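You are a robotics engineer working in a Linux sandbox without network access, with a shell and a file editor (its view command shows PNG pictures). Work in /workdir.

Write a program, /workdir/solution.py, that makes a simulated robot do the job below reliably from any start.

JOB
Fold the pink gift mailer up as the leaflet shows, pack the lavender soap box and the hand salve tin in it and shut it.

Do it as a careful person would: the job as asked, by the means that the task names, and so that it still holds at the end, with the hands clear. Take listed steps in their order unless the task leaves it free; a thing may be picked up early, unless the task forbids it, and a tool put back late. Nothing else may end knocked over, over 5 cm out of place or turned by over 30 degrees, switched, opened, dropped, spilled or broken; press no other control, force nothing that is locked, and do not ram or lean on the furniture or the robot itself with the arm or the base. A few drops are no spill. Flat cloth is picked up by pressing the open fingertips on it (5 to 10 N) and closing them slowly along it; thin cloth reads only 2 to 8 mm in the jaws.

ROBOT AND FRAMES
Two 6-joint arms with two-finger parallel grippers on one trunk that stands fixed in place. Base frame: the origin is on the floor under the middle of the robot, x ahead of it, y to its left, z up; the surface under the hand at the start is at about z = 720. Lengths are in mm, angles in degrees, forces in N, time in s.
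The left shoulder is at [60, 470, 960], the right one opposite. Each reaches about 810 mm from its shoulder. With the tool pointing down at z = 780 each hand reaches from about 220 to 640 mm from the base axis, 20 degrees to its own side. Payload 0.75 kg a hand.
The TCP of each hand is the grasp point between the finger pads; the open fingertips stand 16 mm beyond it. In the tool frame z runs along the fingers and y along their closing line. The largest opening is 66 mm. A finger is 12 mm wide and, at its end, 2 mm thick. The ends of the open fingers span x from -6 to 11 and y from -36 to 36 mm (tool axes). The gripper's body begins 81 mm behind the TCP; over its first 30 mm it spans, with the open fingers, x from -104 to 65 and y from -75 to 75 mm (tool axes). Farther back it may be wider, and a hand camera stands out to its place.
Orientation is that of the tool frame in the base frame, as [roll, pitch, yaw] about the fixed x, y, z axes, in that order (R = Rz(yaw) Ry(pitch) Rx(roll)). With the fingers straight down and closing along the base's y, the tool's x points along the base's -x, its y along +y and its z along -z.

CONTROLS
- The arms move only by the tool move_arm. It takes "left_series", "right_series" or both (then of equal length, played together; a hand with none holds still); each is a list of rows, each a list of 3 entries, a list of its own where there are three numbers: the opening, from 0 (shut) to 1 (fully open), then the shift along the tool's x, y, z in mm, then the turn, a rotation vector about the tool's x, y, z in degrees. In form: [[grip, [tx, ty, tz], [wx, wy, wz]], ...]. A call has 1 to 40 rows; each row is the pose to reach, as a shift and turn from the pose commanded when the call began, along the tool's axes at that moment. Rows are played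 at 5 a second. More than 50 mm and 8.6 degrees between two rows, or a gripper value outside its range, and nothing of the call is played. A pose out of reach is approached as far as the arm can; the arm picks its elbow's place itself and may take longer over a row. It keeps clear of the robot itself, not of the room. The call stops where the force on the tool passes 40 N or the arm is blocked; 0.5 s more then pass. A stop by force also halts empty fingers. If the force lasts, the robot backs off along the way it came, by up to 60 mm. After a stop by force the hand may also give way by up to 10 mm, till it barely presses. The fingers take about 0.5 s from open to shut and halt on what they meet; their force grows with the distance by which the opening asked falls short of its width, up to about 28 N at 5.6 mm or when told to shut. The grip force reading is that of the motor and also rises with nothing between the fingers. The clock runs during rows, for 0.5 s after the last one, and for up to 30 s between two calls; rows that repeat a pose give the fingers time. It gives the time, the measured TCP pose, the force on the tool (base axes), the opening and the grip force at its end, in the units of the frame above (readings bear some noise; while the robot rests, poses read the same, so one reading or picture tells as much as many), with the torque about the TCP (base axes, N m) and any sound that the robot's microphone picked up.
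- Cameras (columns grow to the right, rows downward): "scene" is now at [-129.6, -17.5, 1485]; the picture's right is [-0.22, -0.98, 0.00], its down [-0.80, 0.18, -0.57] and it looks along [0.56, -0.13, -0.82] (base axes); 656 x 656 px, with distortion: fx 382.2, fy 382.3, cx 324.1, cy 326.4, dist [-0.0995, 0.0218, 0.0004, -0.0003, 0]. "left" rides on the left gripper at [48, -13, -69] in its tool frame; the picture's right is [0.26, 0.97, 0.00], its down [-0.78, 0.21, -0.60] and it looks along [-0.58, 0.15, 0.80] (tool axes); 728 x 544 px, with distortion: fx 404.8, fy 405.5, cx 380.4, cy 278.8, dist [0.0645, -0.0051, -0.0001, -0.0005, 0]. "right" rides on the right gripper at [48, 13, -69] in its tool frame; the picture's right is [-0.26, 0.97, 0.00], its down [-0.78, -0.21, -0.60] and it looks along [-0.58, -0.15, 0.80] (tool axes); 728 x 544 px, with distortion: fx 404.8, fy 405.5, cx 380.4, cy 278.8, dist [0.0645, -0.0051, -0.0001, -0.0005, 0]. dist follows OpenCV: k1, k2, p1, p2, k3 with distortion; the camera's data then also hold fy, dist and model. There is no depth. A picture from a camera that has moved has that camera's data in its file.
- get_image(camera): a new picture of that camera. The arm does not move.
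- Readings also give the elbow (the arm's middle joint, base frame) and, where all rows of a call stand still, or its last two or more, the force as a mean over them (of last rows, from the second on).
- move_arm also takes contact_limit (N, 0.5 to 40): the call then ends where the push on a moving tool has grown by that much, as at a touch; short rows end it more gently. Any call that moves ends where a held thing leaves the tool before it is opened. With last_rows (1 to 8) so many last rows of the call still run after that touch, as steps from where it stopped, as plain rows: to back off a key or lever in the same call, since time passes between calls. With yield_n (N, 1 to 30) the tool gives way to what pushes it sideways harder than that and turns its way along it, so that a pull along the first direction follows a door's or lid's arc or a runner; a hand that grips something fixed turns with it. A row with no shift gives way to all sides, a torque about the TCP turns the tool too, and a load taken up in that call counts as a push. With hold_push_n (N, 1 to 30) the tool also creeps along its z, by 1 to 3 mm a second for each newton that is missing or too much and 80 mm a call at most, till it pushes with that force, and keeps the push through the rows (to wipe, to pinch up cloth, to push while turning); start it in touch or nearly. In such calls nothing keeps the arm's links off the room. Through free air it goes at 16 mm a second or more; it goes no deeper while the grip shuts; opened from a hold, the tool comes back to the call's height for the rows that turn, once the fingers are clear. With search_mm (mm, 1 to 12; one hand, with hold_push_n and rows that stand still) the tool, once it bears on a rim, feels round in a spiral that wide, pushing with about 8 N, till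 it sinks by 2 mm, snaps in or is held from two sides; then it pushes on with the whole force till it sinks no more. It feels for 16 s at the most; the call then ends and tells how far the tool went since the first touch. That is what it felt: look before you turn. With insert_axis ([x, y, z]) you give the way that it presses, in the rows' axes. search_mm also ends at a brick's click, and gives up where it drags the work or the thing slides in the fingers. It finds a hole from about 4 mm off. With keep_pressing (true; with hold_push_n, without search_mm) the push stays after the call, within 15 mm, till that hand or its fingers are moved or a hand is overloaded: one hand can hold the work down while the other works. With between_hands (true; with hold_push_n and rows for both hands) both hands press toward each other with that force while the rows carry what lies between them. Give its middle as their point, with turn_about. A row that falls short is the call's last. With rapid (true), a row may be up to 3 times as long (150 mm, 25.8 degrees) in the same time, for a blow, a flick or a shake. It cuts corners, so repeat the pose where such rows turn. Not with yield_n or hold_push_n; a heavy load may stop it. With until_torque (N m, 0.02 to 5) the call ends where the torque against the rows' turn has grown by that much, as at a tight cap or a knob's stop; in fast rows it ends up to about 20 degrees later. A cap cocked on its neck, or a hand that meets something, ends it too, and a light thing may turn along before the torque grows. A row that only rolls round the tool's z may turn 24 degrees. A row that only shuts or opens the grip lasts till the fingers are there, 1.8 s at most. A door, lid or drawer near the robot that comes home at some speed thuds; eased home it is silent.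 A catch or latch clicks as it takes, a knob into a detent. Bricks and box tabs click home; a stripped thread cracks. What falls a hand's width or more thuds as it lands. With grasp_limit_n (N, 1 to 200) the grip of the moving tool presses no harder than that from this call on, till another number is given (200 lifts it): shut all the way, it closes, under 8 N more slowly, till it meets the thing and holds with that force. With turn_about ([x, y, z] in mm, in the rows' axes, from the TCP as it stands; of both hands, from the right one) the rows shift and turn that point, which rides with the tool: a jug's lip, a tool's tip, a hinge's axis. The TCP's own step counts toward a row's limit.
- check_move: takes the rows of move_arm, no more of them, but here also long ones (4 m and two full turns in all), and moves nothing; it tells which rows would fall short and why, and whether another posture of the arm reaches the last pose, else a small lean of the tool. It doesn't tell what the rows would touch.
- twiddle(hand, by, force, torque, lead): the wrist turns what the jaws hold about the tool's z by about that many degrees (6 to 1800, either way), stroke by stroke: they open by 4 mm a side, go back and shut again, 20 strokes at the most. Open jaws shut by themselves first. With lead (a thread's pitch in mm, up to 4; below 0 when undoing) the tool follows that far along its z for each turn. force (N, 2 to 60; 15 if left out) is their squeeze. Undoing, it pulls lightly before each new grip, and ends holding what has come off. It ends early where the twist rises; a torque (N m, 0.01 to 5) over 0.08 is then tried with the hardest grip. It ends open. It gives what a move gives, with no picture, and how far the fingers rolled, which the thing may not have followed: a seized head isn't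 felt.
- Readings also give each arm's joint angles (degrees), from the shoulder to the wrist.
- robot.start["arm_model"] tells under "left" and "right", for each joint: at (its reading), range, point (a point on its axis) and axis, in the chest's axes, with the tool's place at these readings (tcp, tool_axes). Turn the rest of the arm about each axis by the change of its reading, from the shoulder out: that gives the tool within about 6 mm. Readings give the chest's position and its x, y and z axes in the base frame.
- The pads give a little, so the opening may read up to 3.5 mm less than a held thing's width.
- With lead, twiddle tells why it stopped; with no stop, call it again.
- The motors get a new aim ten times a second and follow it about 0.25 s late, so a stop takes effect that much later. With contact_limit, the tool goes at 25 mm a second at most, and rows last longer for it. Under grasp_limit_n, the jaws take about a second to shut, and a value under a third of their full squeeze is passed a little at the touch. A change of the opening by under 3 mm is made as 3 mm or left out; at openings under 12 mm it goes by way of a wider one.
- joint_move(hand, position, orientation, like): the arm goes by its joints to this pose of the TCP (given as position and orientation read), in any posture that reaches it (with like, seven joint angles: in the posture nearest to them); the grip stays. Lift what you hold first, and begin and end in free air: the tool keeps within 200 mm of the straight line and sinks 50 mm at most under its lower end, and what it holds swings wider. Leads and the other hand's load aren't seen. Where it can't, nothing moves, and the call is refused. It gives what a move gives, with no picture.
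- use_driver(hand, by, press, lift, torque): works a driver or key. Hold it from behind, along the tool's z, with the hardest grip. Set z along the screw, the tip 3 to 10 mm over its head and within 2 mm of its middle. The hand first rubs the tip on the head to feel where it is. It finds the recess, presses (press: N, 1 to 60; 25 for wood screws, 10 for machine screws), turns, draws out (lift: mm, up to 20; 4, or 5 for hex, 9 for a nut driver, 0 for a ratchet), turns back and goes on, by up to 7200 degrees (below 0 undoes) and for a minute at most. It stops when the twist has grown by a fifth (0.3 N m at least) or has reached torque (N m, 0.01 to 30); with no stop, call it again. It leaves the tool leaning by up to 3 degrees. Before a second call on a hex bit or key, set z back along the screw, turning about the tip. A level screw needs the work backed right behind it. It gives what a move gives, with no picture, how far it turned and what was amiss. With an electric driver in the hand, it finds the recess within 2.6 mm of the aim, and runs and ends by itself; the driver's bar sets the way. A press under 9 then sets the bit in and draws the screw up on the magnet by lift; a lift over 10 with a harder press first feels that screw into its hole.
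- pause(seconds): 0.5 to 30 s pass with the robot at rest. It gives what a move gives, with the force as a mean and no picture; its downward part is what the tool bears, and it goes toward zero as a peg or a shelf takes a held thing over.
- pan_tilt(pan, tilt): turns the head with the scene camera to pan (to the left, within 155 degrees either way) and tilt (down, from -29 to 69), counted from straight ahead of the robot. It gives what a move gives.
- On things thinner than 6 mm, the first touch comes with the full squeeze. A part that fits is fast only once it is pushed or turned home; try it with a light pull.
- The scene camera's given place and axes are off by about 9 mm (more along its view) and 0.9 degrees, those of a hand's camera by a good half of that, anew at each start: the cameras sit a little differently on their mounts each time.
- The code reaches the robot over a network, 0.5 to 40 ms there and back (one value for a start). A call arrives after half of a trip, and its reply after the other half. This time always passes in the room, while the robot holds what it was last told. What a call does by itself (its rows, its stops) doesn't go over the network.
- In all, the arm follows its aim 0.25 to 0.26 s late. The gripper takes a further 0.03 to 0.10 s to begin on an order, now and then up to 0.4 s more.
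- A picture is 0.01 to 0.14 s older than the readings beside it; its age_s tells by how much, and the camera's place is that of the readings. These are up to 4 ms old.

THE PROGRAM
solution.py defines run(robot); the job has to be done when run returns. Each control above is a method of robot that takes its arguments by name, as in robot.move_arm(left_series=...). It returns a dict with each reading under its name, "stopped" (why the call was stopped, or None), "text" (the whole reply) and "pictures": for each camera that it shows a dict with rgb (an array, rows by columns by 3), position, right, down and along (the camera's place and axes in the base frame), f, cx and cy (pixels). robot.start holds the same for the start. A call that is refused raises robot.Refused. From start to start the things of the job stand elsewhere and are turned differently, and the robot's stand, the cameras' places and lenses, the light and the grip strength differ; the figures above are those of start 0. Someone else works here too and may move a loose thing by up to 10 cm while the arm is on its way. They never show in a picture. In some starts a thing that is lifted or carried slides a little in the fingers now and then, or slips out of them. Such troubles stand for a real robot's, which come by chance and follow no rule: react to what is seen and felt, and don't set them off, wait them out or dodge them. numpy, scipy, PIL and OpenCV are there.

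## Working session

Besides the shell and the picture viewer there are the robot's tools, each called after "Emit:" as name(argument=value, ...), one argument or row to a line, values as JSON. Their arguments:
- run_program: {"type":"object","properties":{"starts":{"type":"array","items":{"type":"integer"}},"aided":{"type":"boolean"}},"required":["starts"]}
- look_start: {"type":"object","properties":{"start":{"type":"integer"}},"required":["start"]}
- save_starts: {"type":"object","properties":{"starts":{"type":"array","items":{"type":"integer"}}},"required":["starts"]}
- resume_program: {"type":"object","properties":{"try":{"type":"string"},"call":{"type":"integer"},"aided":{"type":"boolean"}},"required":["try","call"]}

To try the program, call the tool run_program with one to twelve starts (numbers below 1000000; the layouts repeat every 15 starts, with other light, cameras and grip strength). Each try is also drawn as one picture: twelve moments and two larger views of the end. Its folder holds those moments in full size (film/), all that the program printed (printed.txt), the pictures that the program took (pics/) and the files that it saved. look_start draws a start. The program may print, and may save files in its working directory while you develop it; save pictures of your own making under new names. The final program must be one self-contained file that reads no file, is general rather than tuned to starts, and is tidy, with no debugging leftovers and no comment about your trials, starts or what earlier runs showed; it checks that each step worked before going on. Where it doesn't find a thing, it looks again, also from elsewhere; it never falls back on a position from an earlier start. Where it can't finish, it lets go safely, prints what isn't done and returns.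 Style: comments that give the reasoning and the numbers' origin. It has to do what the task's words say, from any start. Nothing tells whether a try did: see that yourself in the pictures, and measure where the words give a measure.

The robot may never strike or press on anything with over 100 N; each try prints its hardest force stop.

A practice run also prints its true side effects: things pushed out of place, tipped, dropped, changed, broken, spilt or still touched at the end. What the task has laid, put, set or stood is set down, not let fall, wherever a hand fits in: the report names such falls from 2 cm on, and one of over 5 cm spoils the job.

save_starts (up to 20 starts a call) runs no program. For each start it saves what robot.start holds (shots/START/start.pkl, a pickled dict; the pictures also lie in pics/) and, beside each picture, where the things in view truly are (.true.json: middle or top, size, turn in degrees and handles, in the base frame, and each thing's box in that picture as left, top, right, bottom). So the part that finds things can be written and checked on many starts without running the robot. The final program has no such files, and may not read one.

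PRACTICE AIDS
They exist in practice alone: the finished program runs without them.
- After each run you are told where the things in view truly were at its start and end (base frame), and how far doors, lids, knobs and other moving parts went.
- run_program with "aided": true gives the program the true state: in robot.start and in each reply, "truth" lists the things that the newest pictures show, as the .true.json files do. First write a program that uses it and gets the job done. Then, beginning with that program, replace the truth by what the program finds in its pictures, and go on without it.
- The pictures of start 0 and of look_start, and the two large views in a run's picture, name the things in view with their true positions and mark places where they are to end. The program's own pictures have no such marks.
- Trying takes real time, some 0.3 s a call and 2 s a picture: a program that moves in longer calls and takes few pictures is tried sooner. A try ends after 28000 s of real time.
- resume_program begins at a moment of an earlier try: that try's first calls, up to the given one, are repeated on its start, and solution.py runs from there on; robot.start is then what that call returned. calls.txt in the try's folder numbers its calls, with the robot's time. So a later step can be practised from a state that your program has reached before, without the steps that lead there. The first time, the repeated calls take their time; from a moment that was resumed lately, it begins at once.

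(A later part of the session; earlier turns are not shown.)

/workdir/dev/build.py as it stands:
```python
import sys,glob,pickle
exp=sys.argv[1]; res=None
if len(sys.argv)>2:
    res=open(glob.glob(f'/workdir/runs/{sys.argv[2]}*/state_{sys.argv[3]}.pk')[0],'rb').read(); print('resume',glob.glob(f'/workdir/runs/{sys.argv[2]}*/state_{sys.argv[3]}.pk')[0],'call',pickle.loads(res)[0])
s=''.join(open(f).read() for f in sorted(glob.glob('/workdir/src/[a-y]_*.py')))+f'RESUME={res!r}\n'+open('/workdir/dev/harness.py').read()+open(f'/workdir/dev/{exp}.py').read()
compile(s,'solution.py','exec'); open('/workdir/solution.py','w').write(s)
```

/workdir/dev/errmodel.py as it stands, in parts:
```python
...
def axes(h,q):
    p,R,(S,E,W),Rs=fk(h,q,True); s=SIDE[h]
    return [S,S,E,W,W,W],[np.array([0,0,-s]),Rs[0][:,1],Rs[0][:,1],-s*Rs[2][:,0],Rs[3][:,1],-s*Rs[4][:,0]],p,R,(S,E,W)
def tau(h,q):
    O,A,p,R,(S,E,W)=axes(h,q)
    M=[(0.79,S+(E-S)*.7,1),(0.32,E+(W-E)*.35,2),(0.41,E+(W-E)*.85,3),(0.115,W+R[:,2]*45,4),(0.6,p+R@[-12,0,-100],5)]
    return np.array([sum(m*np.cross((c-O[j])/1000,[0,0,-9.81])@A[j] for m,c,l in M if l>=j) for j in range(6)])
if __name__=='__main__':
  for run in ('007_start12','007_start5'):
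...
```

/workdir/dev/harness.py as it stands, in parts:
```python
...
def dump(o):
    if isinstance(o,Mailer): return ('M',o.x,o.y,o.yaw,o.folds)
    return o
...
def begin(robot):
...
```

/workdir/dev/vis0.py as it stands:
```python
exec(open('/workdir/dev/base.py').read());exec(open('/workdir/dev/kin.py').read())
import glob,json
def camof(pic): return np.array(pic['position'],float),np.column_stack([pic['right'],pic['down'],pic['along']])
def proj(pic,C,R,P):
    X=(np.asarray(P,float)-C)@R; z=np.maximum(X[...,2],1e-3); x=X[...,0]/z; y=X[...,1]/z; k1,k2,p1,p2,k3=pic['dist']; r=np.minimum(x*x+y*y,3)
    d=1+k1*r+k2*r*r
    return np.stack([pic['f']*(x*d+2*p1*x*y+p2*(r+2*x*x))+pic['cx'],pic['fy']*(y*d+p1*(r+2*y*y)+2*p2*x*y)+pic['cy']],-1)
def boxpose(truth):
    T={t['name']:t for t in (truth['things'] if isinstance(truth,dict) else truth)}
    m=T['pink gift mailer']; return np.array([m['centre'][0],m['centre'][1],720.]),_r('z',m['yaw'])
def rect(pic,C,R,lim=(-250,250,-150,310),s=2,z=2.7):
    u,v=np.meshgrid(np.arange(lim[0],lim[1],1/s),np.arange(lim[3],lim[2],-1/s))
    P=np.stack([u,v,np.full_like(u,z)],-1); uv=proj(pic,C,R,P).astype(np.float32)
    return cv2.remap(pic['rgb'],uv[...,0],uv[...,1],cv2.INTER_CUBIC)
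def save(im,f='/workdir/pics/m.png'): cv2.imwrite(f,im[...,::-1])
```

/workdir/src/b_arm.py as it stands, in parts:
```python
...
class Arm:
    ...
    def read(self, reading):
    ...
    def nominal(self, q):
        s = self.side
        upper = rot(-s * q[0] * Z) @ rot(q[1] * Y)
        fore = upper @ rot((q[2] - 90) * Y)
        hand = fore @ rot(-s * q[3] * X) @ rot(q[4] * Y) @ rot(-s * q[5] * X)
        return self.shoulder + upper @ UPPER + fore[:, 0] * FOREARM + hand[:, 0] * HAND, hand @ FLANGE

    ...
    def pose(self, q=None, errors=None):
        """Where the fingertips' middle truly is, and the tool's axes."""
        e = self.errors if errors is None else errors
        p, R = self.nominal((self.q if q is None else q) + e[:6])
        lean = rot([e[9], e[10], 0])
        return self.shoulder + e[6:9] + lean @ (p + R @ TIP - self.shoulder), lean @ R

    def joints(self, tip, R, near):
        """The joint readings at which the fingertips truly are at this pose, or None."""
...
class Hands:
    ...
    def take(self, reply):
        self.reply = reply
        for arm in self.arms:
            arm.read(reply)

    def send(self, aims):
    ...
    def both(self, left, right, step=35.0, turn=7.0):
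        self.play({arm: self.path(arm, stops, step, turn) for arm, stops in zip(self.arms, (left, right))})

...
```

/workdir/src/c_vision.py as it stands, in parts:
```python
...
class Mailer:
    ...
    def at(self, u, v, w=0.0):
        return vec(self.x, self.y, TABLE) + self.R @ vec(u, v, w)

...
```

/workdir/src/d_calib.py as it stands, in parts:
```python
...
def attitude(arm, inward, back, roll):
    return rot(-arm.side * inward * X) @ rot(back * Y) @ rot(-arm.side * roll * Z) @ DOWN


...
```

```bash
cd /workdir; python3 - <<'EOF'
exec(open('/workdir/dev/errmodel.py').read().replace("__name__=='__main__'","False"))
log=pickle.load(open('runs/009_start12/log.pk','rb'))
for i,h in enumerate(('left','right')):
    C=np.array([l[i][1] for l in log]);Q=np.array([l[i][2] for l in log]);Tq=[]
    for l in log:
        O,A,p,R,_=axes(h,l[i][2]); Tq.append([-(np.cross((p-O[k])/1000,l[i][3])+l[i][4])@A[k] for k in range(6)])
    Tq=np.array(Tq); E=C-Q
    for half in (slice(0,45),slice(45,90)):
        o=[]
        for k in range(6):
            A=np.c_[E[half,k],np.ones(45)]; x=np.linalg.lstsq(A,Tq[half,k],rcond=None)[0]; o.append(f'kp {x[0]*57.3:.0f} zero at {-x[1]/x[0]:.2f} sd {np.std(Tq[half,k]-A@x):.2f}')
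        print(h,*o,sep=' | ')
    print(tau(h,Q[0]),tau(h,Q[50]))
    for half in (slice(0,33),slice(45,78)):
        for k in range(6): print(k,' '.join(f'{100*e:4.0f}' for e in E[half,k]))
EOF
```

```text
left | kp -11 zero at -0.03 sd 0.25 | kp 17 zero at 0.69 sd 0.30 | kp 81 zero at -0.16 sd 0.36 | kp 8 zero at -0.59 sd 0.10 | kp -57 zero at 0.00 sd 0.37 | kp 2 zero at 0.37 sd 0.04
left | kp -40 zero at -0.08 sd 0.28 | kp 24 zero at 0.12 sd 0.22 | kp 85 zero at -0.04 sd 0.30 | kp 30 zero at -1.04 sd 0.17 | kp -25 zero at -0.30 sd 0.42 | kp 5 zero at 0.68 sd 0.04
[ 0.    6.46  2.81 -0.08  0.18  0.03] [ 0.    5.95  2.28 -0.29 -0.24  0.04]
0  -11    3   23   31   38   30   28   17   23    1  -13  -32  -25  -17  -28  -15  -29  -29   -6   -7  -20  -31  -19  -18  -26  -12    4   25   34   18   19   18   28
1  -19    2   27   56   64   75   81   70   78   52   24   -5  -25  -47  -61  -72  -71  -69  -84  -79  -76  -58  -64  -57  -45  -16   10   33   58   77   87   85   77
2  -17  -37  -56  -66  -62  -72  -90  -52  -68  -40  -16   15   32   14   30   48   45   28   53   67   63   22   21   28   -1  -31  -54  -79  -76  -72  -77  -76  -78
3  -99  -55  -59  -59  -53  -57  -61  -64  -38  -75 -101  -15  -16  -96  -65  -67  -44  -45  -69  -49  -36  -44  -81  -66  -92  -96  -52  -52  -42  -29  -22  -26  -81
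4   40   17   17    6    8   18   34  -10    2  -10   -7  -28  -41  -13  -21  -31  -41    5  -27  -52  -54    1  -15  -37   13   26   37   33   12   19   11   25   42
5   99   49   91   80   69   74   64   33   54   34   55   13    0   81   26   43   11   -0   13   36   25   21   48    1   22   74   80   87   90   63   31   32   65
0    8   14   25   22   12   14   21   28   26    2  -14  -27  -24  -45  -36  -47  -38  -34  -35  -32  -31  -35  -28  -40  -20   -2   12   -7   10   20    1    6    8
1  -28   -3   18   36   35   51   47   46   36   15  -10  -43  -65  -93  -89  -85  -80  -89 -103  -95  -66  -81  -77  -92 -111  -86  -59  -33  -13   18   41   48   56
2   11  -11  -38  -54  -45  -71  -65  -75  -48  -24   -2   20   35   54   27   34   10   36   52   42   20   32   16   32   45   26    2  -32  -31  -47  -59  -57  -70
3  -75  -60 -100  -72  -68  -89  -72  -94  -83 -118 -144 -112 -109 -105 -119 -124 -131  -90 -113 -121 -114 -131 -147 -138 -137  -84  -79  -73 -107  -97  -79  -94 -103
4  -65  -52  -36  -44  -33  -13  -31  -20  -46  -39  -55  -43  -60  -58  -39  -29  -17  -40  -50  -52  -56  -50  -37  -45  -67  -43  -34  -21  -28  -38  -27  -23   -9
5   67   87  132  107   69   94   89  105   78   79   57   46   40    9   33   14   38   44   28   37   37   39   69   84   98  104   87  101   87   98  108   62   71
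right | kp 14 zero at 0.01 sd 0.16 | kp -2 zero at -3.77 sd 0.27 | kp 108 zero at 0.22 sd 0.36 | kp 15 zero at 0.34 sd 0.09 | kp -41 zero at -0.32 sd 0.50 | kp 6 zero at -0.16 sd 0.03
right | kp -3 zero at 0.90 sd 0.27 | kp 27 zero at -0.25 sd 0.30 | kp 81 zero at 0.33 sd 0.41 | kp 10 zero at 1.03 sd 0.11 | kp -49 zero at -0.22 sd 0.34 | kp 2 zero at -0.71 sd 0.04
[ 0.    5.34  2.54  0.05  0.04 -0.  ] [ 0.    7.03  2.96 -0.17  0.14  0.01]
0   26   45   48   55   44   33   38   52   41   23   14   -3  -26  -19  -38  -18  -29  -29  -26  -14  -29  -21  -20  -31  -36   -3   10   27   39   33   45   45   47
1  -46  -23   11   28   19   25   17   19   20   -4  -31  -57  -82 -101  -98 -107 -105 -101  -82  -99  -84 -100  -75  -91  -95  -68  -38  -16    6   18   23   29   45
2   39   18  -19  -33  -41  -44  -21  -33  -30   -7   23   49   71   84   70   79   87   77   60   83   52   76   66   57   76   40   18   -2  -24  -26  -22  -27  -46
3   55   41   37   53   67   90   65   59   83   57   25    1   54   11   45   12   46   22   36   12   35   10   23   47   20   46   33   59   56   69   46   32   56
4  -22  -21   -9   -1  -32  -18  -37  -32  -18  -35  -33  -51  -65  -62  -39  -49  -47  -58  -47  -69  -32  -57  -57  -24  -42  -15  -37  -35  -42  -30  -45  -46  -25
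5  -24   -0   20   52   16    4   11    5    3  -23  -15  -20  -44  -43  -60  -43  -53  -60  -53  -48  -67  -65  -49  -64  -65  -25   -7   17   17   17   22   16   17
0    2   23   37   28   36   43   50   50   46   28    8   -9  -17  -15   -8  -18  -21   -9  -27  -16  -24   -6   -7  -19  -11   10   22   37   38   47   48   51   49
1 -104  -78  -52  -31   -2   -5   -2   17   10  -25  -45  -70  -88 -117 -135 -138 -131 -148 -134 -127 -130 -132 -131 -122 -124  -97  -69  -44  -25    3   14    9    4
2   88   59   34   13  -15  -36  -32  -56  -39   -1   17   41   57   67   66   55   60   83   88   58   60   66   65   48   75   51   24   -2  -11  -25  -40  -51  -33
3  128  131  144  140  153  103  134  132  138  104  101   85   99   87   90   47   63  103  156   78   82   92   75   55  149  120  189  102  101  106  133   92   92
4  -68  -44  -18   12   -2   12  -24    5   23  -24   -4  -19  -14  -27  -51  -28  -22  -66  -48  -36  -16  -59  -41  -22  -50  -40  -36  -14  -23  -14  -19  -13   -8
5  -94  -44  -60  -88 -126  -79  -69  -65  -51  -63  -80 -103 -111 -103  -55  -48  -65  -87 -143  -86  -84  -64  -80  -58  -85  -76 -140  -79  -54  -46  -90  -64  -44
```

```bash
cd /workdir; cat > dev/e3.py <<'EOF'
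def run(robot):
    j=begin(robot); m=j.mailer; L,R=j.arms; log=[]; rng=np.random.default_rng(0)
    for pl,pr in (((m.at(-70,-20,90),attitude(L,25,0,0)),(m.at(220,0,90),attitude(R,0,0,0))),((m.at(-220,50,90),attitude(L,40,10,40)),(m.at(60,100,100),attitude(R,35,-10,60)))):
        j.both([pl],[pr]); q0={a:a.joints(*a.goal,a.q) for a in j.arms}
        if not log:
          for a in j.arms:
            p,A=a.nominal(q0[a]); r=j.robot.joint_move(hand=a.name,position=p.tolist(),orientation=Rotation.from_matrix(A).as_euler('xyz',degrees=True).tolist()); print(r['text'][:200].replace('\n',' ; ')); j.take(r); a.command=(p,A)
        pat=np.r_[np.arange(0,2.1,.25),np.arange(1.75,-2.1,-.25),np.arange(-1.75,.1,.25)]
        for d in pat:
            j.send({a:[(q0[a]+d*np.array([.7,1,-1,1,.7,1]),1.0)] for a in j.arms})
            log.append([(a.name,a.aimed,a.q,a.force,np.array(j.reply[a.name+'_wrist_torque'])) for a in j.arms])
    for i in range(2):
        E=np.array([l[i][1]-l[i][2] for l in log])
        for half in (slice(0,33),slice(33,66)):
            print((E[half].mean(0)*100).round())
    for k in range(6): print(k,' '.join(f'{100*e:4.0f}' for e in E[33:,k]))
    for k in range(6):
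        j.take(j.robot.pause(seconds=1.0)); print(100*(R.aimed-R.q),R.pose()[0]-R.goal[0])
    pickle.dump(log,open('log.pk','wb'))
EOF
python3 dev/build.py e3 008 cal
```

```text
resume /workdir/runs/008_start12/state_cal.pk call 29
```

Emit:
resume_program(
  try="runs/008_start12",
  call=29,
)

```text
start 12: the program ran to its end; ended at 106 s after 76 calls; force stops 0; side effects: none; picture: runs/010_start12/film.png
truly, at the start (base frame, mm): pink gift mailer middle [321.0, -16.0, 721.0], turned -89.0 degrees; lavender soap box middle [329.0, -363.0, 733.0], turned -86.0 degrees; pink gift mailer inside top [325.0, -16.0, 723.0], turned -89.0 degrees; hand salve tin middle [422.0, -363.0, 732.0], turned -90.0 degrees; pink gift mailer front wall middle [231.0, -18.0, 721.0], turned to 0.0 degrees (shut 90.0, open 0.0); pink gift mailer right front ear middle [233.0, -134.0, 721.0], turned to -0.0 degrees (shut 90.0, open 0.0); pink gift mailer right outer wall middle [322.0, -141.0, 721.0], turned to -0.0 degrees (shut 90.0, open 0.0); pink gift mailer back wall middle [411.0, -15.0, 721.0], turned to -0.0 degrees (shut 90.0, open 0.0); pink gift mailer left front ear middle [230.0, 99.0, 721.0], turned to -0.0 degrees (shut 90.0, open 0.0); pink gift mailer right wall top middle [323.0, -176.0, 721.0], turned to 0.0 degrees (shut 90.0, open 0.0); pink gift mailer left outer wall middle [319.0, 109.0, 721.0], turned to -0.0 degrees (shut 90.0, open 0.0); pink gift mailer right back ear middle [411.0, -131.0, 721.0], turned to 0.0 degrees (shut 90.0, open 0.0); outer shower door middle [168.0, -645.0, 944.0], slid to 0.0 (shut 0.0, open 580.0); bamboo gift tray middle [374.0, -363.0, 725.0], turned -90.0 degrees; pink gift mailer right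 inner wall middle [323.0, -210.0, 721.0], turned to 0.0 degrees (shut 90.0, open 0.0); pink gift mailer left wall top middle [319.0, 144.0, 721.0], turned to 0.0 degrees (shut 90.0, open 0.0)
truly, at the end (base frame, mm): pink gift mailer middle [321.0, -16.0, 721.0], turned -89.0 degrees; lavender soap box middle [329.0, -363.0, 733.0], turned -86.0 degrees; pink gift mailer inside top [325.0, -16.0, 723.0], turned -89.0 degrees; hand salve tin middle [422.0, -363.0, 732.0], turned -90.0 degrees; pink gift mailer right back ear middle [411.0, -131.0, 721.0], turned to 0.0 degrees (shut 90.0, open 0.0); pink gift mailer left inner wall middle [318.0, 178.0, 721.0], turned to 0.0 degrees (shut 90.0, open 0.0); pink gift mailer back wall middle [411.0, -15.0, 721.0], turned to -0.0 degrees (shut 90.0, open 0.0); pink gift mailer left wall top middle [319.0, 144.0, 721.0], turned to 0.0 degrees (shut 90.0, open 0.0); pink gift mailer right lid wing middle [502.0, -119.0, 721.0], turned to 0.0 degrees (shut 90.0, open 0.0); pink gift mailer right outer wall middle [322.0, -141.0, 721.0], turned to -0.0 degrees (shut 90.0, open 0.0); pink gift mailer lid middle [500.0, -14.0, 721.0], turned to -0.0 degrees (shut 90.0, open 0.0); pink gift mailer left outer wall middle [319.0, 109.0, 721.0], turned to -0.0 degrees (shut 90.0, open 0.0); pink gift mailer left back ear middle [408.0, 101.0, 721.0], turned to 0.0 degrees (shut 90.0, open 0.0); pink gift mailer right wall top middle [323.0, -176.0, 721.0], turned to 0.0 degrees (shut 90.0, open 0.0); pink gift mailer right inner wall middle [323.0, -210.0, 721.0], turned to 0.0 degrees (shut 90.0, open 0.0); pink gift mailer left lid wing middle [499.0, 91.0, 721.0], turned to 0.0 degrees (shut 90.0, open 0.0)
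truly, parts that move: pink gift mailer front wall turns from 90 (shut) to 0 (open) degrees: 0 at the start, 0 to 0 on the way, 0 at the end; pink gift mailer right front ear turns from 90 (shut) to 0 (open) degrees: -0 at the start, -0 to -0 on the way, -0 at the end; pink gift mailer right outer wall turns from 90 (shut) to 0 (open) degrees: -0 at the start, -0 to -0 on the way, -0 at the end; pink gift mailer back wall turns from 90 (shut) to 0 (open) degrees: -0 at the start, -0 to -0 on the way, -0 at the end; pink gift mailer left front ear turns from 90 (shut) to 0 (open) degrees: -0 at the start, -0 to -0 on the way, -0 at the end; pink gift mailer right wall top turns from 90 (shut) to 0 (open) degrees: 0 at the start, 0 to 0 on the way, 0 at the end; pink gift mailer left outer wall turns from 90 (shut) to 0 (open) degrees: -0 at the start, -0 to -0 on the way, -0 at the end; pink gift mailer right back ear turns from 90 (shut) to 0 (open) degrees: 0 at the start, 0 to 0 on the way, 0 at the end
time: 44.2 ; left_position: [300.1, 66.2, 815.0] ; left_orientation: [-157.7, -0.7, 178.4] ; left_wrist_force: [0.9, 0.1, 0.2] ; left_wrist_torque: [0.01, 0.01, -0.04] ; left_gripper_width: 66.0 ; left_finger_for
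time: 44.9 ; left_position: [300.0, 66.4, 814.8] ; left_orientation: [-157.8, -0.7, 178.4] ; left_wrist_force: [-0.7, 0.8, 0.0] ; left_wrist_torque: [0.01, 0.0, -0.04] ; left_gripper_width: 66.0 ; left_finger_for
[   0. -106.  -44.    4.   -8.    7.]
[  1. -91. -42.  16.  15.   3.]
[  5. -87. -37.   4.   2.   3.]
[   2. -116.  -44.   12.  -11.  -11.]
0   -3   17   36   27   42   33   23   34   35    7   -9  -31  -27  -27  -34  -29  -13  -29  -23  -14  -26  -15  -24  -25  -23   -4   12   22   26   11   18   34   32
1 -105  -80  -58  -35  -44  -37  -33  -14  -34  -68  -95 -119 -146 -175 -190 -189 -182 -200 -187 -190 -200 -209 -195 -178 -189 -162 -134 -108  -84  -57  -41  -28  -48
2  -29  -54  -73  -96  -88 -108  -94 -111 -113  -67  -38  -17  -17   -1   18    3   -7   14   -0   -1   13   25   32    7   -2  -28  -59  -74  -91 -105  -92 -111  -80
3   32   55   -3   25   28  -17   48   21   23    4  -22  -36  -46  -18   48   19  -21   64   11  -20  -29  -70   43   24  -40   18   11  114   35   63   40  -41   33
4  -28   -4  -14    1  -20    6   -1    9   -2  -10  -31  -11   -7  -15  -29  -18  -16  -41  -34  -30  -11  -29  -43  -28   -0  -10   13   -0   16   30    2   22  -16
5  -20  -16    9   -1  -16    4  -40  -33   15  -34   15   -2   36   30  -48  -44   14  -57  -23    1   22   19  -31  -52   27   -7   40 -108  -55  -37  -18   41   11
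[ 31.  -49.1 -73.7  27.2 -26.6  12.7] [-3.5 -6.2 -9.2]
[ 30.9 -53.2 -63.3  32.7 -36.3  14. ] [-3.4 -5.8 -9.1]
[ 26.3 -50.8 -68.4  25.7 -18.2  19.4] [-3.3 -5.7 -9. ]
[ 24.1 -52.  -60.9  35.5 -21.3   6.8] [-3.2 -5.4 -8.8]
[ 22.9 -54.9 -55.4  39.7 -22.5   1.3] [-3.1 -5.2 -8.8]
[ 21.9 -54.6 -53.5  43.3 -23.5  -3.5] [-3.1 -5.  -8.7]
```

```bash
cd /workdir && ls && wc -l src/*.py dev/*.py && cat src/a_geom.py src/b_arm.py
```

```text
dev
pics
runs
shots
solution.py
src
start0
   50 src/a_geom.py
  201 src/b_arm.py
  203 src/c_vision.py
   57 src/d_calib.py
   37 src/e_job.py
   53 dev/base.py
    6 dev/build.py
  111 dev/bundle.py
   22 dev/calfit.py
   25 dev/e1.py
   12 dev/e2.py
   19 dev/e3.py
   31 dev/errmodel.py
   43 dev/harness.py
   28 dev/kin.py
   15 dev/mont.py
    8 dev/t1.py
   15 dev/vis0.py
  936 total
import cv2
import numpy as np
from scipy.ndimage import map_coordinates
from scipy.optimize import least_squares
from scipy.spatial.transform import Rotation

# ---------------------------------------------------------------- geometry

X, Y, Z = np.eye(3)


def vec(*xs):
    return np.array(xs, float)


def unit(v):
    return np.asarray(v, float) / np.linalg.norm(v)


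def sin(a):
    return np.sin(np.radians(a))


def cos(a):
    return np.cos(np.radians(a))


def rot(v):
    """Rotation matrix of a rotation vector in degrees."""
    return cv2.Rodrigues(np.radians(np.asarray(v, float)))[0]


def rotvec(R):
    return Rotation.from_matrix(R).as_rotvec(degrees=True)


def aim(z, y):
    """Tool frame with the fingers along z, closing as nearly along y as can be."""
    z = unit(z)
    y = unit(y - z * np.dot(y, z))
    return np.column_stack([np.cross(y, z), y, z])


DOWN = aim(-Z, Y)


class Failed(Exception):
    """A step of the job could not be done."""


# ---------------------------------------------------------------- the arms

# Link lengths and joint ranges are those of robot.start["arm_model"].
UPPER = vec(60, 0, 300)
FOREARM = 300.0
HAND = 199.8
RANGE = np.array([[-175, 175], [-104, 70], [2, 178], [-175, 175], [-105, 126], [-175, 175]], float)
FLANGE = np.array([[0, 0, 1], [0, 1, 0], [-1, 0, 0]], float)
# Friction leaves each joint this far (degrees) behind its aim, whichever way it last moved.
BAND = vec(0.2, 0.72, 0.62, 0.33, 0.22, 0.4)
OPENING = 66.0
# Middle of the fingers' ends in the tool frame.
TIP = vec(2.5, 0, 16)


class Arm:
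    """Kinematics of one arm, with the errors of its readings that calibration finds."""

    def __init__(self, name, reading):
        self.name = name
        self.side = 1.0 if name == "left" else -1.0
        self.shoulder = vec(60, 470 * self.side, 960)
        # Errors: joint zeros (6), shift (3) and lean (2) of the stand, shift and turn of the camera (6).
        self.errors = np.zeros(17)
        self.grip = 1.0
        self.way = np.zeros(6)
        self.bias = np.zeros(6)
        self.read(reading)
        self.command = self.nominal(self.q)
        self.goal = self.pose()
        picture = reading["pictures"][name]
        p, R = self.command
        self.mount = R.T @ (picture["position"] - p), R.T @ axes_of(picture)

    def read(self, reading):
        # The pose is given more finely than the joint angles, so they are worked back from it.
        near = np.array(reading[self.name + "_joint angles"], float)[[0, 1, 3, 4, 5, 6]]
        R = Rotation.from_euler("xyz", reading[self.name + "_orientation"], degrees=True).as_matrix()
        q = self.solve(np.array(reading[self.name + "_position"], float), R, near)
        self.q = near if q is None else q
        self.width = reading[self.name + "_gripper_width"]
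        self.force = np.array(reading[self.name + "_wrist_force"], float)

    def nominal(self, q):
        s = self.side
        upper = rot(-s * q[0] * Z) @ rot(q[1] * Y)
        fore = upper @ rot((q[2] - 90) * Y)
        hand = fore @ rot(-s * q[3] * X) @ rot(q[4] * Y) @ rot(-s * q[5] * X)
        return self.shoulder + upper @ UPPER + fore[:, 0] * FOREARM + hand[:, 0] * HAND, hand @ FLANGE

    def solve(self, p, R, near):
        """Joint angles for a pose as read (elbow up), or None where it is out of reach."""
        s = self.side
        d = p - HAND * R[:, 2] - self.shoulder
        far, upper = np.linalg.norm(d), np.linalg.norm(UPPER)
        if far >= upper + FOREARM:
            return None
        crook = np.degrees(np.arctan2(UPPER[0], UPPER[2]))
        at_shoulder = np.degrees(np.arccos((upper**2 + far**2 - FOREARM**2) / (2 * upper * far)))
        at_elbow = np.degrees(np.arccos((upper**2 + FOREARM**2 - far**2) / (2 * upper * FOREARM)))
        q0 = -s * np.degrees(np.arctan2(d[1], d[0]))
        q1 = 90 - np.degrees(np.arcsin(d[2] / far)) - at_shoulder - crook
        q2 = 180 + crook - at_elbow
        M = (rot(-s * q0 * Z) @ rot((q1 + q2 - 90) * Y)).T @ R @ FLANGE.T
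        a, b, c = np.degrees([np.arctan2(M[1, 0], -M[2, 0]), np.arccos(np.clip(M[0, 0], -1, 1)),
                              np.arctan2(M[0, 1], M[0, 2])])
        both = [vec(q0, q1, q2, -s * a, b, -s * c),
                vec(q0, q1, q2, -s * a % 360 - 180, -b, -s * c % 360 - 180)]
        return min(both, key=lambda q: np.abs(q - near).sum())

    def pose(self, q=None, errors=None):
        """Where the fingertips' middle truly is, and the tool's axes."""
        e = self.errors if errors is None else errors
        p, R = self.nominal((self.q if q is None else q) + e[:6])
        lean = rot([e[9], e[10], 0])
        return self.shoulder + e[6:9] + lean @ (p + R @ TIP - self.shoulder), lean @ R

    def joints(self, tip, R, near):
        """The joint readings at which the fingertips truly are at this pose, or None."""
        e = self.errors
        back = rot([e[9], e[10], 0]).T
        q = self.solve(self.shoulder + back @ (tip - R @ TIP - self.shoulder - e[6:9]), back @ R, near)
        if q is None:
            return None
        q = q - e[:6]
        # An elbow under 20 degrees is all but stretched, and the friction offset could put it out of reach.
        inside = (q > RANGE[:, 0] + 1.5).all() and (q < RANGE[:, 1] - 1.5).all() and q[2] > 20
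        return q if inside else None

    def camera(self, q=None, errors=None):
        e = self.errors if errors is None else errors
        tip, R = self.pose(q, e)
        return tip + R @ (self.mount[0] + e[11:14] - TIP), R @ rot(e[14:17]) @ self.mount[1]

    def row(self, q, grip):
        p0, R0 = self.command
        p, R = self.nominal(q)
        return [float(np.clip(grip, 0, 1)), (R0.T @ (p - p0)).tolist(), rotvec(R0.T @ R).tolist()]

    def aims(self, path):
        """Joint aims for a path of true poses, each led by the friction band."""
        near = self.joints(*self.goal, self.q)
        near = self.q if near is None else near
        out = []
        for tip, R, grip in path:
            q = self.joints(tip, R, near)
            if q is None:
                raise Failed(f"the {self.name} hand cannot reach {np.round(tip)}")
            # The lead changes sides over 0.25 degrees of travel, so that a joint that stands is left alone.
            self.way = np.clip(self.way + (q - near) / 0.125, -1, 1)
            out.append((q + self.way * BAND + self.bias, grip))
            near = q
        return out


def between(a, b, n):
    """n poses on the straight way from pose a to pose b, b being the last."""
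    turn = rotvec(a[1].T @ b[1])
    return [(a[0] + (b[0] - a[0]) * k / n, a[1] @ rot(turn * k / n)) for k in range(1, n + 1)]


def rows_for(a, b, step, turn):
    return max(1, int(np.ceil(max(np.linalg.norm(b[0] - a[0]) / step,
                                  np.linalg.norm(rotvec(a[1].T @ b[1])) / turn))))


class Hands:
    """Moves both arms along paths of true fingertip poses."""

    def __init__(self, robot):
        self.robot = robot
        self.left, self.right = self.arms = Arm("left", robot.start), Arm("right", robot.start)
        self.reply = robot.start

    def take(self, reply):
        self.reply = reply
        for arm in self.arms:
            arm.read(reply)

    def send(self, aims):
        count = max(len(a) for a in aims.values())
        aims = {arm: a + a[-1:] * (count - len(a)) for arm, a in aims.items()}
        for i in range(0, count, 40):
            series = {arm.name + "_series": [arm.row(*r) for r in a[i:i + 40]] for arm, a in aims.items()}
            self.take(self.robot.move_arm(**series))
            for arm, a in aims.items():
                arm.aimed, arm.grip = a[i:i + 40][-1]
                arm.command = arm.nominal(arm.aimed)
            if self.reply["stopped"]:
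                for arm in aims:
                    arm.aimed, arm.command, arm.goal = arm.q, arm.nominal(arm.q), arm.pose()
                raise Failed("a move was stopped: " + str(self.reply["stopped"]))

    def play(self, paths):
        """paths: for each arm a list of (tip, axes, grip), one a row."""
        aims = {arm: arm.aims(path) for arm, path in paths.items()}
        for arm, path in paths.items():
            arm.goal = path[-1][:2]
        self.send(aims)

    def path(self, arm, stops, step=35.0, turn=7.0):
        """Rows through stops (tip, axes, grip); None keeps what went before."""
        out, pose, grip = [], arm.goal, arm.grip
        for stop in stops:
            tip, R, g = (tuple(stop) + (None, None))[:3]
            to = (pose[0] if tip is None else np.asarray(tip, float), pose[1] if R is None else R)
            n = rows_for(pose, to, step, turn)
            if g is not None and abs(g - grip) > 0.05:
                n = max(n, 3)
            grip = grip if g is None else g
            out += [(p, A, grip) for p, A in between(pose, to, n)]
            pose = to
        return out

    def go(self, arm, *stops, step=35.0, turn=7.0):
        self.play({arm: self.path(arm, stops, step, turn)})

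    def both(self, left, right, step=35.0, turn=7.0):
        self.play({arm: self.path(arm, stops, step, turn) for arm, stops in zip(self.arms, (left, right))})

    def settle(self, *arms, within=0.8, tries=4):
        """Nudge free hands till they truly are at their goals."""
        for _ in range(tries):
            aims = {}
            for arm in arms:
                if np.linalg.norm(arm.pose()[0] - arm.goal[0]) < within:
                    continue
                want = arm.joints(*arm.goal, arm.q)
                miss = want - arm.q
                off = np.abs(miss) > 0.04
                # A joint that stopped short only needs a farther aim; one that went past must cross its band.
                way = np.where(off, np.sign(miss), arm.way)
                lead = arm.aimed - arm.q - arm.way * BAND
                arm.bias = np.clip(np.where(off, lead, arm.bias), -2, 2)
                arm.way = np.where(way * arm.way < 0, 0.6 * way, way)
                aims[arm] = [(want + arm.way * BAND + arm.bias, arm.grip)]
            if not aims:
                return
            self.send(aims)
```

```bash
cd /workdir && cat src/c_vision.py src/d_calib.py src/e_job.py
```

```text
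# ---------------------------------------------------------------- pictures


def axes_of(picture):
    u, _, vt = np.linalg.svd(np.column_stack([picture["right"], picture["down"], picture["along"]]))
    return u @ vt


class View:
    """A picture with its camera's pose and the colour maps that the fits use."""

    def __init__(self, picture, pose=None):
        self.rgb = np.asarray(picture["rgb"])
        self.f = vec(picture["f"], picture.get("fy", picture["f"]))
        self.c = vec(picture["cx"], picture["cy"])
        self.dist = np.array(picture.get("dist", np.zeros(5)), float)
        self.pose = pose or (np.array(picture["position"], float), axes_of(picture))
        smooth = cv2.GaussianBlur(self.rgb.astype(np.float32), (0, 0), 0.8)
        r, g, b = np.moveaxis(smooth, -1, 0)
        # The card has about as much blue as green; wood and bamboo have far less.
        self.blue = b
        self.pink = ((b > 0.9 * g) & (r > 1.15 * g) & (r > 110)).astype(np.uint8)
        # Wide dark areas are the robot; the card's dark cut edges are too thin to count.
        dark = cv2.morphologyEx((smooth.max(-1) < 85).astype(np.uint8), cv2.MORPH_OPEN, np.ones((11, 11)))
        self.hidden = cv2.dilate(dark, np.ones((11, 11)))
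        self.hidden[:4] = self.hidden[-4:] = self.hidden[:, :4] = self.hidden[:, -4:] = 1

    def project(self, points, pose=None):
        C, R = pose or self.pose
        P = (points - C) @ R
        xy = P[..., :2] / np.maximum(P[..., 2:], 1e-3)
        x, y = xy[..., 0], xy[..., 1]
        k1, k2, p1, p2 = self.dist[:4]
        r = np.minimum(x * x + y * y, 3.0)
        k = 1 + k1 * r + k2 * r * r
        bent = np.stack([x * k + 2 * p1 * x * y + p2 * (r + 2 * x * x),
                         y * k + 2 * p2 * x * y + p1 * (r + 2 * y * y)], -1)
        return bent * self.f + self.c

    def on_plane(self, pixels, z):
        K = np.array([[self.f[0], 0, self.c[0]], [0, self.f[1], self.c[1]], [0, 0, 1]])
        xy = cv2.undistortPoints(np.asarray(pixels, float).reshape(-1, 1, 2), K, self.dist).reshape(-1, 2)
        C, R = self.pose
        rays = np.column_stack([xy, np.ones(len(xy))]) @ R.T
        return C + rays * ((z - C[2]) / rays[:, 2:])

    def sample(self, image, pixels, order=0, outside=0):
        return map_coordinates(image, [pixels[..., 1], pixels[..., 0]], order=order, cval=outside)

    def find_edges(self, points, along, outward, reach):
        """For points on the card's outline: where the pink ends, within reach pixels across the edge."""
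        at = self.project(points)
        t = self.project(points + 0.5 * along) - at
        n = np.stack([t[:, 1], -t[:, 0]], 1) / (np.linalg.norm(t, axis=1, keepdims=True) + 1e-9)
        n *= np.sign(((self.project(points + 0.5 * outward) - at) * n).sum(1, keepdims=True))
        s = np.arange(-reach - 3, reach + 3.01, 0.5)
        line = at[:, None] + n[:, None] * s[:, None]
        blue, hidden = self.sample(self.blue, line, 1), self.sample(self.hidden, line, outside=1)
        drop = np.zeros_like(blue)
        drop[:, 6:-6] = (blue[:, 4:-8] - blue[:, 8:-4]) * self.sample(self.pink, line)[:, :-12]
        drop[hidden > 0] = 0
        i, j = np.arange(len(at)), np.clip((drop * np.exp(-0.5 * (s / reach) ** 2)).argmax(1), 1, len(s) - 2)
        before, peak, after = drop[i, j - 1], drop[i, j], drop[i, j + 1]
        finer = np.clip(0.5 * (before - after) / (before - 2 * peak + after - 1e-6), -1, 1)
        seen = (hidden[:, len(s) // 2] == 0) & ((points - self.pose[0]) @ self.pose[1][:, 2] > 20)
        return seen, seen & (peak > 22), at + n * (s[j] + 0.5 * finer)[:, None], n


# ---------------------------------------------------------------- the mailer

TABLE = 720.0
CARD = 2.7
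# The die line in the mailer's own frame (mm): origin in the middle of the floor, u to the right,
# v toward the lid. Each panel: parent, a point on its crease, the crease's axis, and its outline,
# anticlockwise. Panels of the left side are mirror images of those of the right.
EAR = [(89.75, 62.3), (141, 62.3), (144.8, 66.4), (144.9, 104), (119.7, 118), (89.75, 120)]
HALF = {
    "back ear": ("back", (89.75, 0), -Y, EAR),
    "front ear": ("front", (89.75, 0), -Y, [(u, -v) for u, v in EAR[::-1]]),
    "outer": ("floor", (93.2, 0), -Y, [(93.2, -60.4), (156.3, -60.4), (156.3, 60.4), (93.2, 60.4)]),
    "top": ("outer", (156.3, 0), -Y, [(156.3, -56.6), (163.1, -56.3), (163.1, 56.3), (156.3, 56.6)]),
    "inner": ("top", (163.1, 0), -Y, [(163.1, -56.3), (224.1, -53.4), (224.1, 53.4), (163.1, 56.3)]),
    "wing": ("lid", (81.7, 0), -Y, [(81.7, 124), (96.1, 127.8), (108, 135.8), (117.9, 146.1), (127.3, 158.8),
                                    (136, 173.3), (136.1, 211.4), (81.7, 230.6)]),
}
PANELS = {
    "floor": (None, (0, 0), X, [(-93.2, -59.1), (93.2, -59.1), (93.2, 59.1), (-93.2, 59.1)]),
    "front": ("floor", (0, -59.1), -X, [(-89.75, -121.9), (-11, -121.9), (-7.5, -114), (0, -111), (7.5, -114),
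                                        (11, -121.9), (89.75, -121.9), (89.75, -59.1), (-89.75, -59.1)]),
    "back": ("floor", (0, 59.1), X, [(-89.75, 59.1), (89.75, 59.1), (89.75, 122.1), (-89.75, 122.1)]),
    "lid": ("back", (0, 122.1), X, [(-81.7, 122.1), (81.7, 122.1), (81.7, 236.6), (-81.7, 236.6)]),
    "tuck": ("lid", (0, 236.6), X, [(-77.5, 236.6), (77.5, 236.6), (77.5, 276.5), (71.4, 287.6), (60.1, 293.8),
                                    (-60.1, 293.8), (-71.4, 287.6), (-77.5, 276.5)]),
}
for _side, _s in (("right", 1), ("left", -1)):
    for _name, (_parent, _at, _axis, _outline) in HALF.items():
        PANELS[f"{_side} {_name}"] = (f"{_side} {_parent}" if _parent in HALF else _parent, (_s * _at[0], 0),
                                      _s * _axis, [(_s * u, v) for u, v in _outline[::_s]])
SLOTS = [[(a * 86.65 + du, b * 31 + dv) for du, dv in ((-2.15, -12.3), (-2.15, 12.3), (2.15, 12.3), (2.15, -12.3))]
         for a in (1, -1) for b in (1, -1)]


def inside_blank(points):
    return np.array([any(cv2.pointPolygonTest(np.float32(p[3]), (float(u), float(v)), False) >= 0
                         for p in PANELS.values()) for u, v in points])


def cut_edges(spacing=3.5):
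    """Points along the blank's cut edges: panel, place, direction along the edge and out of the card."""
    out = []
    for name, outline in [(n, p[3]) for n, p in PANELS.items()] + [("floor", s) for s in SLOTS]:
        for a, b in zip(outline, outline[1:] + outline[:1]):
            a, d = vec(*a, 0), vec(*b, 0) - vec(*a, 0)
            count = int(np.linalg.norm(d) / spacing)
            normal = np.cross(unit(d), Z)
            for k in range(count):
                p = a + d * (k + 1) / (count + 1)
                on_tab = abs(p[0]) > 224 and 17 < abs(p[1]) < 45
                if not on_tab and (outline in SLOTS or not inside_blank([(p + normal)[:2]])[0]):
                    out.append((name, p, unit(d), normal))
    return [np.array(column) for column in zip(*out)]


EDGE_PANEL, EDGE_AT, EDGE_ALONG, EDGE_OUT = cut_edges()


class Mailer:
    """Where the mailer lies and how far each crease is folded (degrees)."""

    def __init__(self, x, y, yaw, folds=None):
        self.x, self.y, self.yaw = x, y, yaw
        self.folds = dict.fromkeys(list(PANELS)[1:], 0.0) | (folds or {})
        self.R = rot(yaw * Z)

    def at(self, u, v, w=0.0):
        return vec(self.x, self.y, TABLE) + self.R @ vec(u, v, w)

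    def flat_edges(self):
        return (EDGE_AT + CARD * Z) @ self.R.T + self.at(0, 0), EDGE_ALONG @ self.R.T, EDGE_OUT @ self.R.T


def outline_score(view, points, outward, margin):
    """How well pink lies inside these edge points and not outside them."""
    score = 0
    for sign in (1, -1):
        pixels = view.project(points - sign * margin * outward)
        score = score + sign * ((view.sample(view.pink, pixels) - 0.5)
                                * (1 - view.sample(view.hidden, pixels, outside=1))).sum(-1)
    return score


def search_flat(view, around, shifts, turns, margin):
    """The best of a grid of places for the flat blank."""
    grid = np.array([(dx, dy, 0) for dx in shifts for dy in shifts], float)
    best = -np.inf, None
    for turn in turns:
        points, _, outward = Mailer(around.x, around.y, around.yaw + turn).flat_edges()
        scores = outline_score(view, points[::4] + grid[:, None], outward[::4], margin)
        k = scores.argmax()
        if scores[k] > best[0]:
            best = scores[k], Mailer(around.x + grid[k, 0], around.y + grid[k, 1], around.yaw + turn)
    return best[1]


def fit_camera(view, mailer, reaches):
    """Moves the view's camera till the flat blank's outline fits; gives the count of edge points that agree."""
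    points, along, outward = mailer.flat_edges()
    for reach in reaches:
        seen, found, edge, n = view.find_edges(points, along, outward, reach)
        if found.sum() < 40:
            return 0
        C, R = view.pose

        def misses(x):
            pixels = view.project(points[found], (C + x[:3], rot(x[3:]) @ R))
            return np.r_[((pixels - edge[found]) * n[found]).sum(1), 0.02 * x[:3], 0.1 * x[3:]]

        fit = least_squares(misses, np.zeros(6), loss="cauchy", f_scale=reach / 4)
        view.pose = C + fit.x[:3], rot(fit.x[3:]) @ R
    good = (np.abs(fit.fun[:-6]) < 0.7).sum()
    return good if good > 0.6 * seen.sum() else 0


def locate_camera(view, mailer, span=40):
    """The camera's true pose from a picture of the flat blank, starting from the pose that it has."""
    seeming = search_flat(view, mailer, np.arange(-span, span + 1, span / 8), np.linspace(-1, 1, 7) * span / 6, 4)
    turn = mailer.R @ seeming.R.T
    view.pose = mailer.at(0, 0) + turn @ (view.pose[0] - seeming.at(0, 0)), turn @ view.pose[1]
    return fit_camera(view, mailer, (14, 12, 10, 8, 5, 3, 3))


def find_blank(view):
    """Rough place of the flat blank anywhere in a picture."""
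    rows, columns = np.nonzero(cv2.morphologyEx(view.pink, cv2.MORPH_OPEN, np.ones((7, 7))))
    spots = view.on_plane(np.column_stack([columns, rows])[::20], TABLE + CARD) if len(rows) else np.zeros((0, 3))
    spots = spots[np.linalg.norm(spots[:, :2], axis=1) < 800]
    if len(spots) < 100:
        return None
    mailer = Mailer(*np.median(spots[:, :2], axis=0), 0.0)
    mailer = search_flat(view, mailer, np.arange(-135, 136, 9), np.arange(-180, 180, 5), 9)
    return search_flat(view, mailer, np.arange(-12, 13, 3), np.arange(-5, 5.1, 1), 5)


# ---------------------------------------------------------------- calibration

# How large each of an arm's errors is likely to be (degrees and mm), in the order of Arm.errors.
ERROR_SIZES = vec(1, 1, 1, 2.5, 1.5, 1.5, 4, 4, 3, 0.3, 0.3, 3.5, 3.5, 3.5, 0.35, 0.35, 0.35)
# Hand attitudes from which the blank is viewed: lean toward the other arm, lean toward the robot,
# roll. They spread over the attitudes that the job uses, so that every joint's error shows.
SURVEY = [(20, 20, 0), (10, 25, -55), (45, 15, -30), (50, -10, 30), (40, 25, 70), (20, -10, 130), (-5, 0, 90),
          (0, 5, 30)]
# Corners of the gripper's rail, cameras and wrist, in the tool frame.
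BODY = np.array([(x, y, z) for x in (-37, 33) for y in (-77, 77) for z in (-77, -103)]
                + [(67, y, z) for y in (-25, 25) for z in (-72, -97)]
                + [(x, y, z) for x, z in ((-120, -120), (-96, -93), (-75, -142)) for y in (-32, 32)]
                + [(x, y, -200) for x in (-40, 40) for y in (-30, 30)], float)
# The deck that carries the arms ends at x = 160 and z = 822; the robot keeps 13 mm more away from it.
DECK_X, DECK_Z = 180.0, 840.0


def attitude(arm, inward, back, roll):
    return rot(-arm.side * inward * X) @ rot(back * Y) @ rot(-arm.side * roll * Z) @ DOWN


def clear_of_deck(tip, R):
    points = tip + (BODY - TIP) @ R.T
    return not ((points[:, 0] < DECK_X + 5) & (points[:, 2] < DECK_Z + 10)).any()


def viewpoint(arm, target, R, distance):
    """Fingertip place from which the hand's camera sees target in its picture's free upper middle."""
    ray = R @ arm.mount[1] @ unit([0, -0.15, 1])
    return target - distance * ray - R @ (arm.mount[0] - TIP)


def fit_errors(arms, shots, mailer):
    """Fits the arms' errors and the blank's place to shots: (arm, joints, camera pose in the mailer's frame)."""
    def unpack(x):
        return dict(zip(arms, x[3:].reshape(-1, 17))), Mailer(*x[:3])

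    def misses(x):
        errors, m = unpack(x)
        out = []
        for arm, q, (C, R) in shots:
            tip, (c, A) = arm.pose(q, errors[arm])[0], arm.camera(q, errors[arm])
            turn = m.R @ R @ A.T
            # The miss is taken at the fingertips, where it matters; a picture is good to 0.3 mm and 0.08 degrees.
            out += [(m.at(*C) + turn @ (tip - c) - tip) / 0.3, rotvec(turn) / 0.08]
        return np.concatenate(out + [e / ERROR_SIZES for e in errors.values()])

    start = np.concatenate([[mailer.x, mailer.y, mailer.yaw]] + [arm.errors for arm in arms])
    fit = least_squares(misses, start, loss="soft_l1", f_scale=3.0, x_scale="jac", max_nfev=30)
    errors, mailer = unpack(fit.x)
    for arm in arms:
        q = arm.joints(*arm.goal, arm.q)
        arm.errors = errors[arm]
        arm.goal = arm.pose(q)
    return mailer, 0.3 * np.linalg.norm(fit.fun[:6 * len(shots)].reshape(-1, 6)[:, :3], axis=1)


class Job(Hands):
    def look(self, arm):
        return View(self.robot.get_image(camera=arm.name)["pictures"][arm.name], arm.camera())

    def scene(self):
        return View(self.robot.get_image(camera="scene")["pictures"]["scene"])

    def home(self, arm):
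        return vec(330, 300 * arm.side, 930), DOWN, 1.0

    def calibrate(self):
        self.both([self.home(self.left)], [self.home(self.right)])
        self.mailer = find_blank(self.scene())
        shots = []
        for arm in self.arms:
            for angles in SURVEY:
                R = attitude(arm, *angles)
                for distance in (230, 260, 290):
                    tip = viewpoint(arm, self.mailer.at(0, 20), R, distance)
                    if tip[2] > 790 and clear_of_deck(tip, R) and arm.joints(tip, R, arm.q) is not None:
                        break
                else:
                    print("no view", angles)
                    continue
                self.go(arm, (tip, R))
                view = self.look(arm)
                good = locate_camera(view, self.mailer)
                if good > 100:
                    m = self.mailer
                    shots.append((arm, arm.q, (m.R.T @ (view.pose[0] - m.at(0, 0)), m.R.T @ view.pose[1])))
                else:
                    print("bad view", angles, good)
            self.go(arm, self.home(arm))
        self.mailer, misses = fit_errors(self.arms, shots, self.mailer)
        print("calibrated", misses.round(1), self.left.errors.round(1), self.right.errors.round(1))
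```

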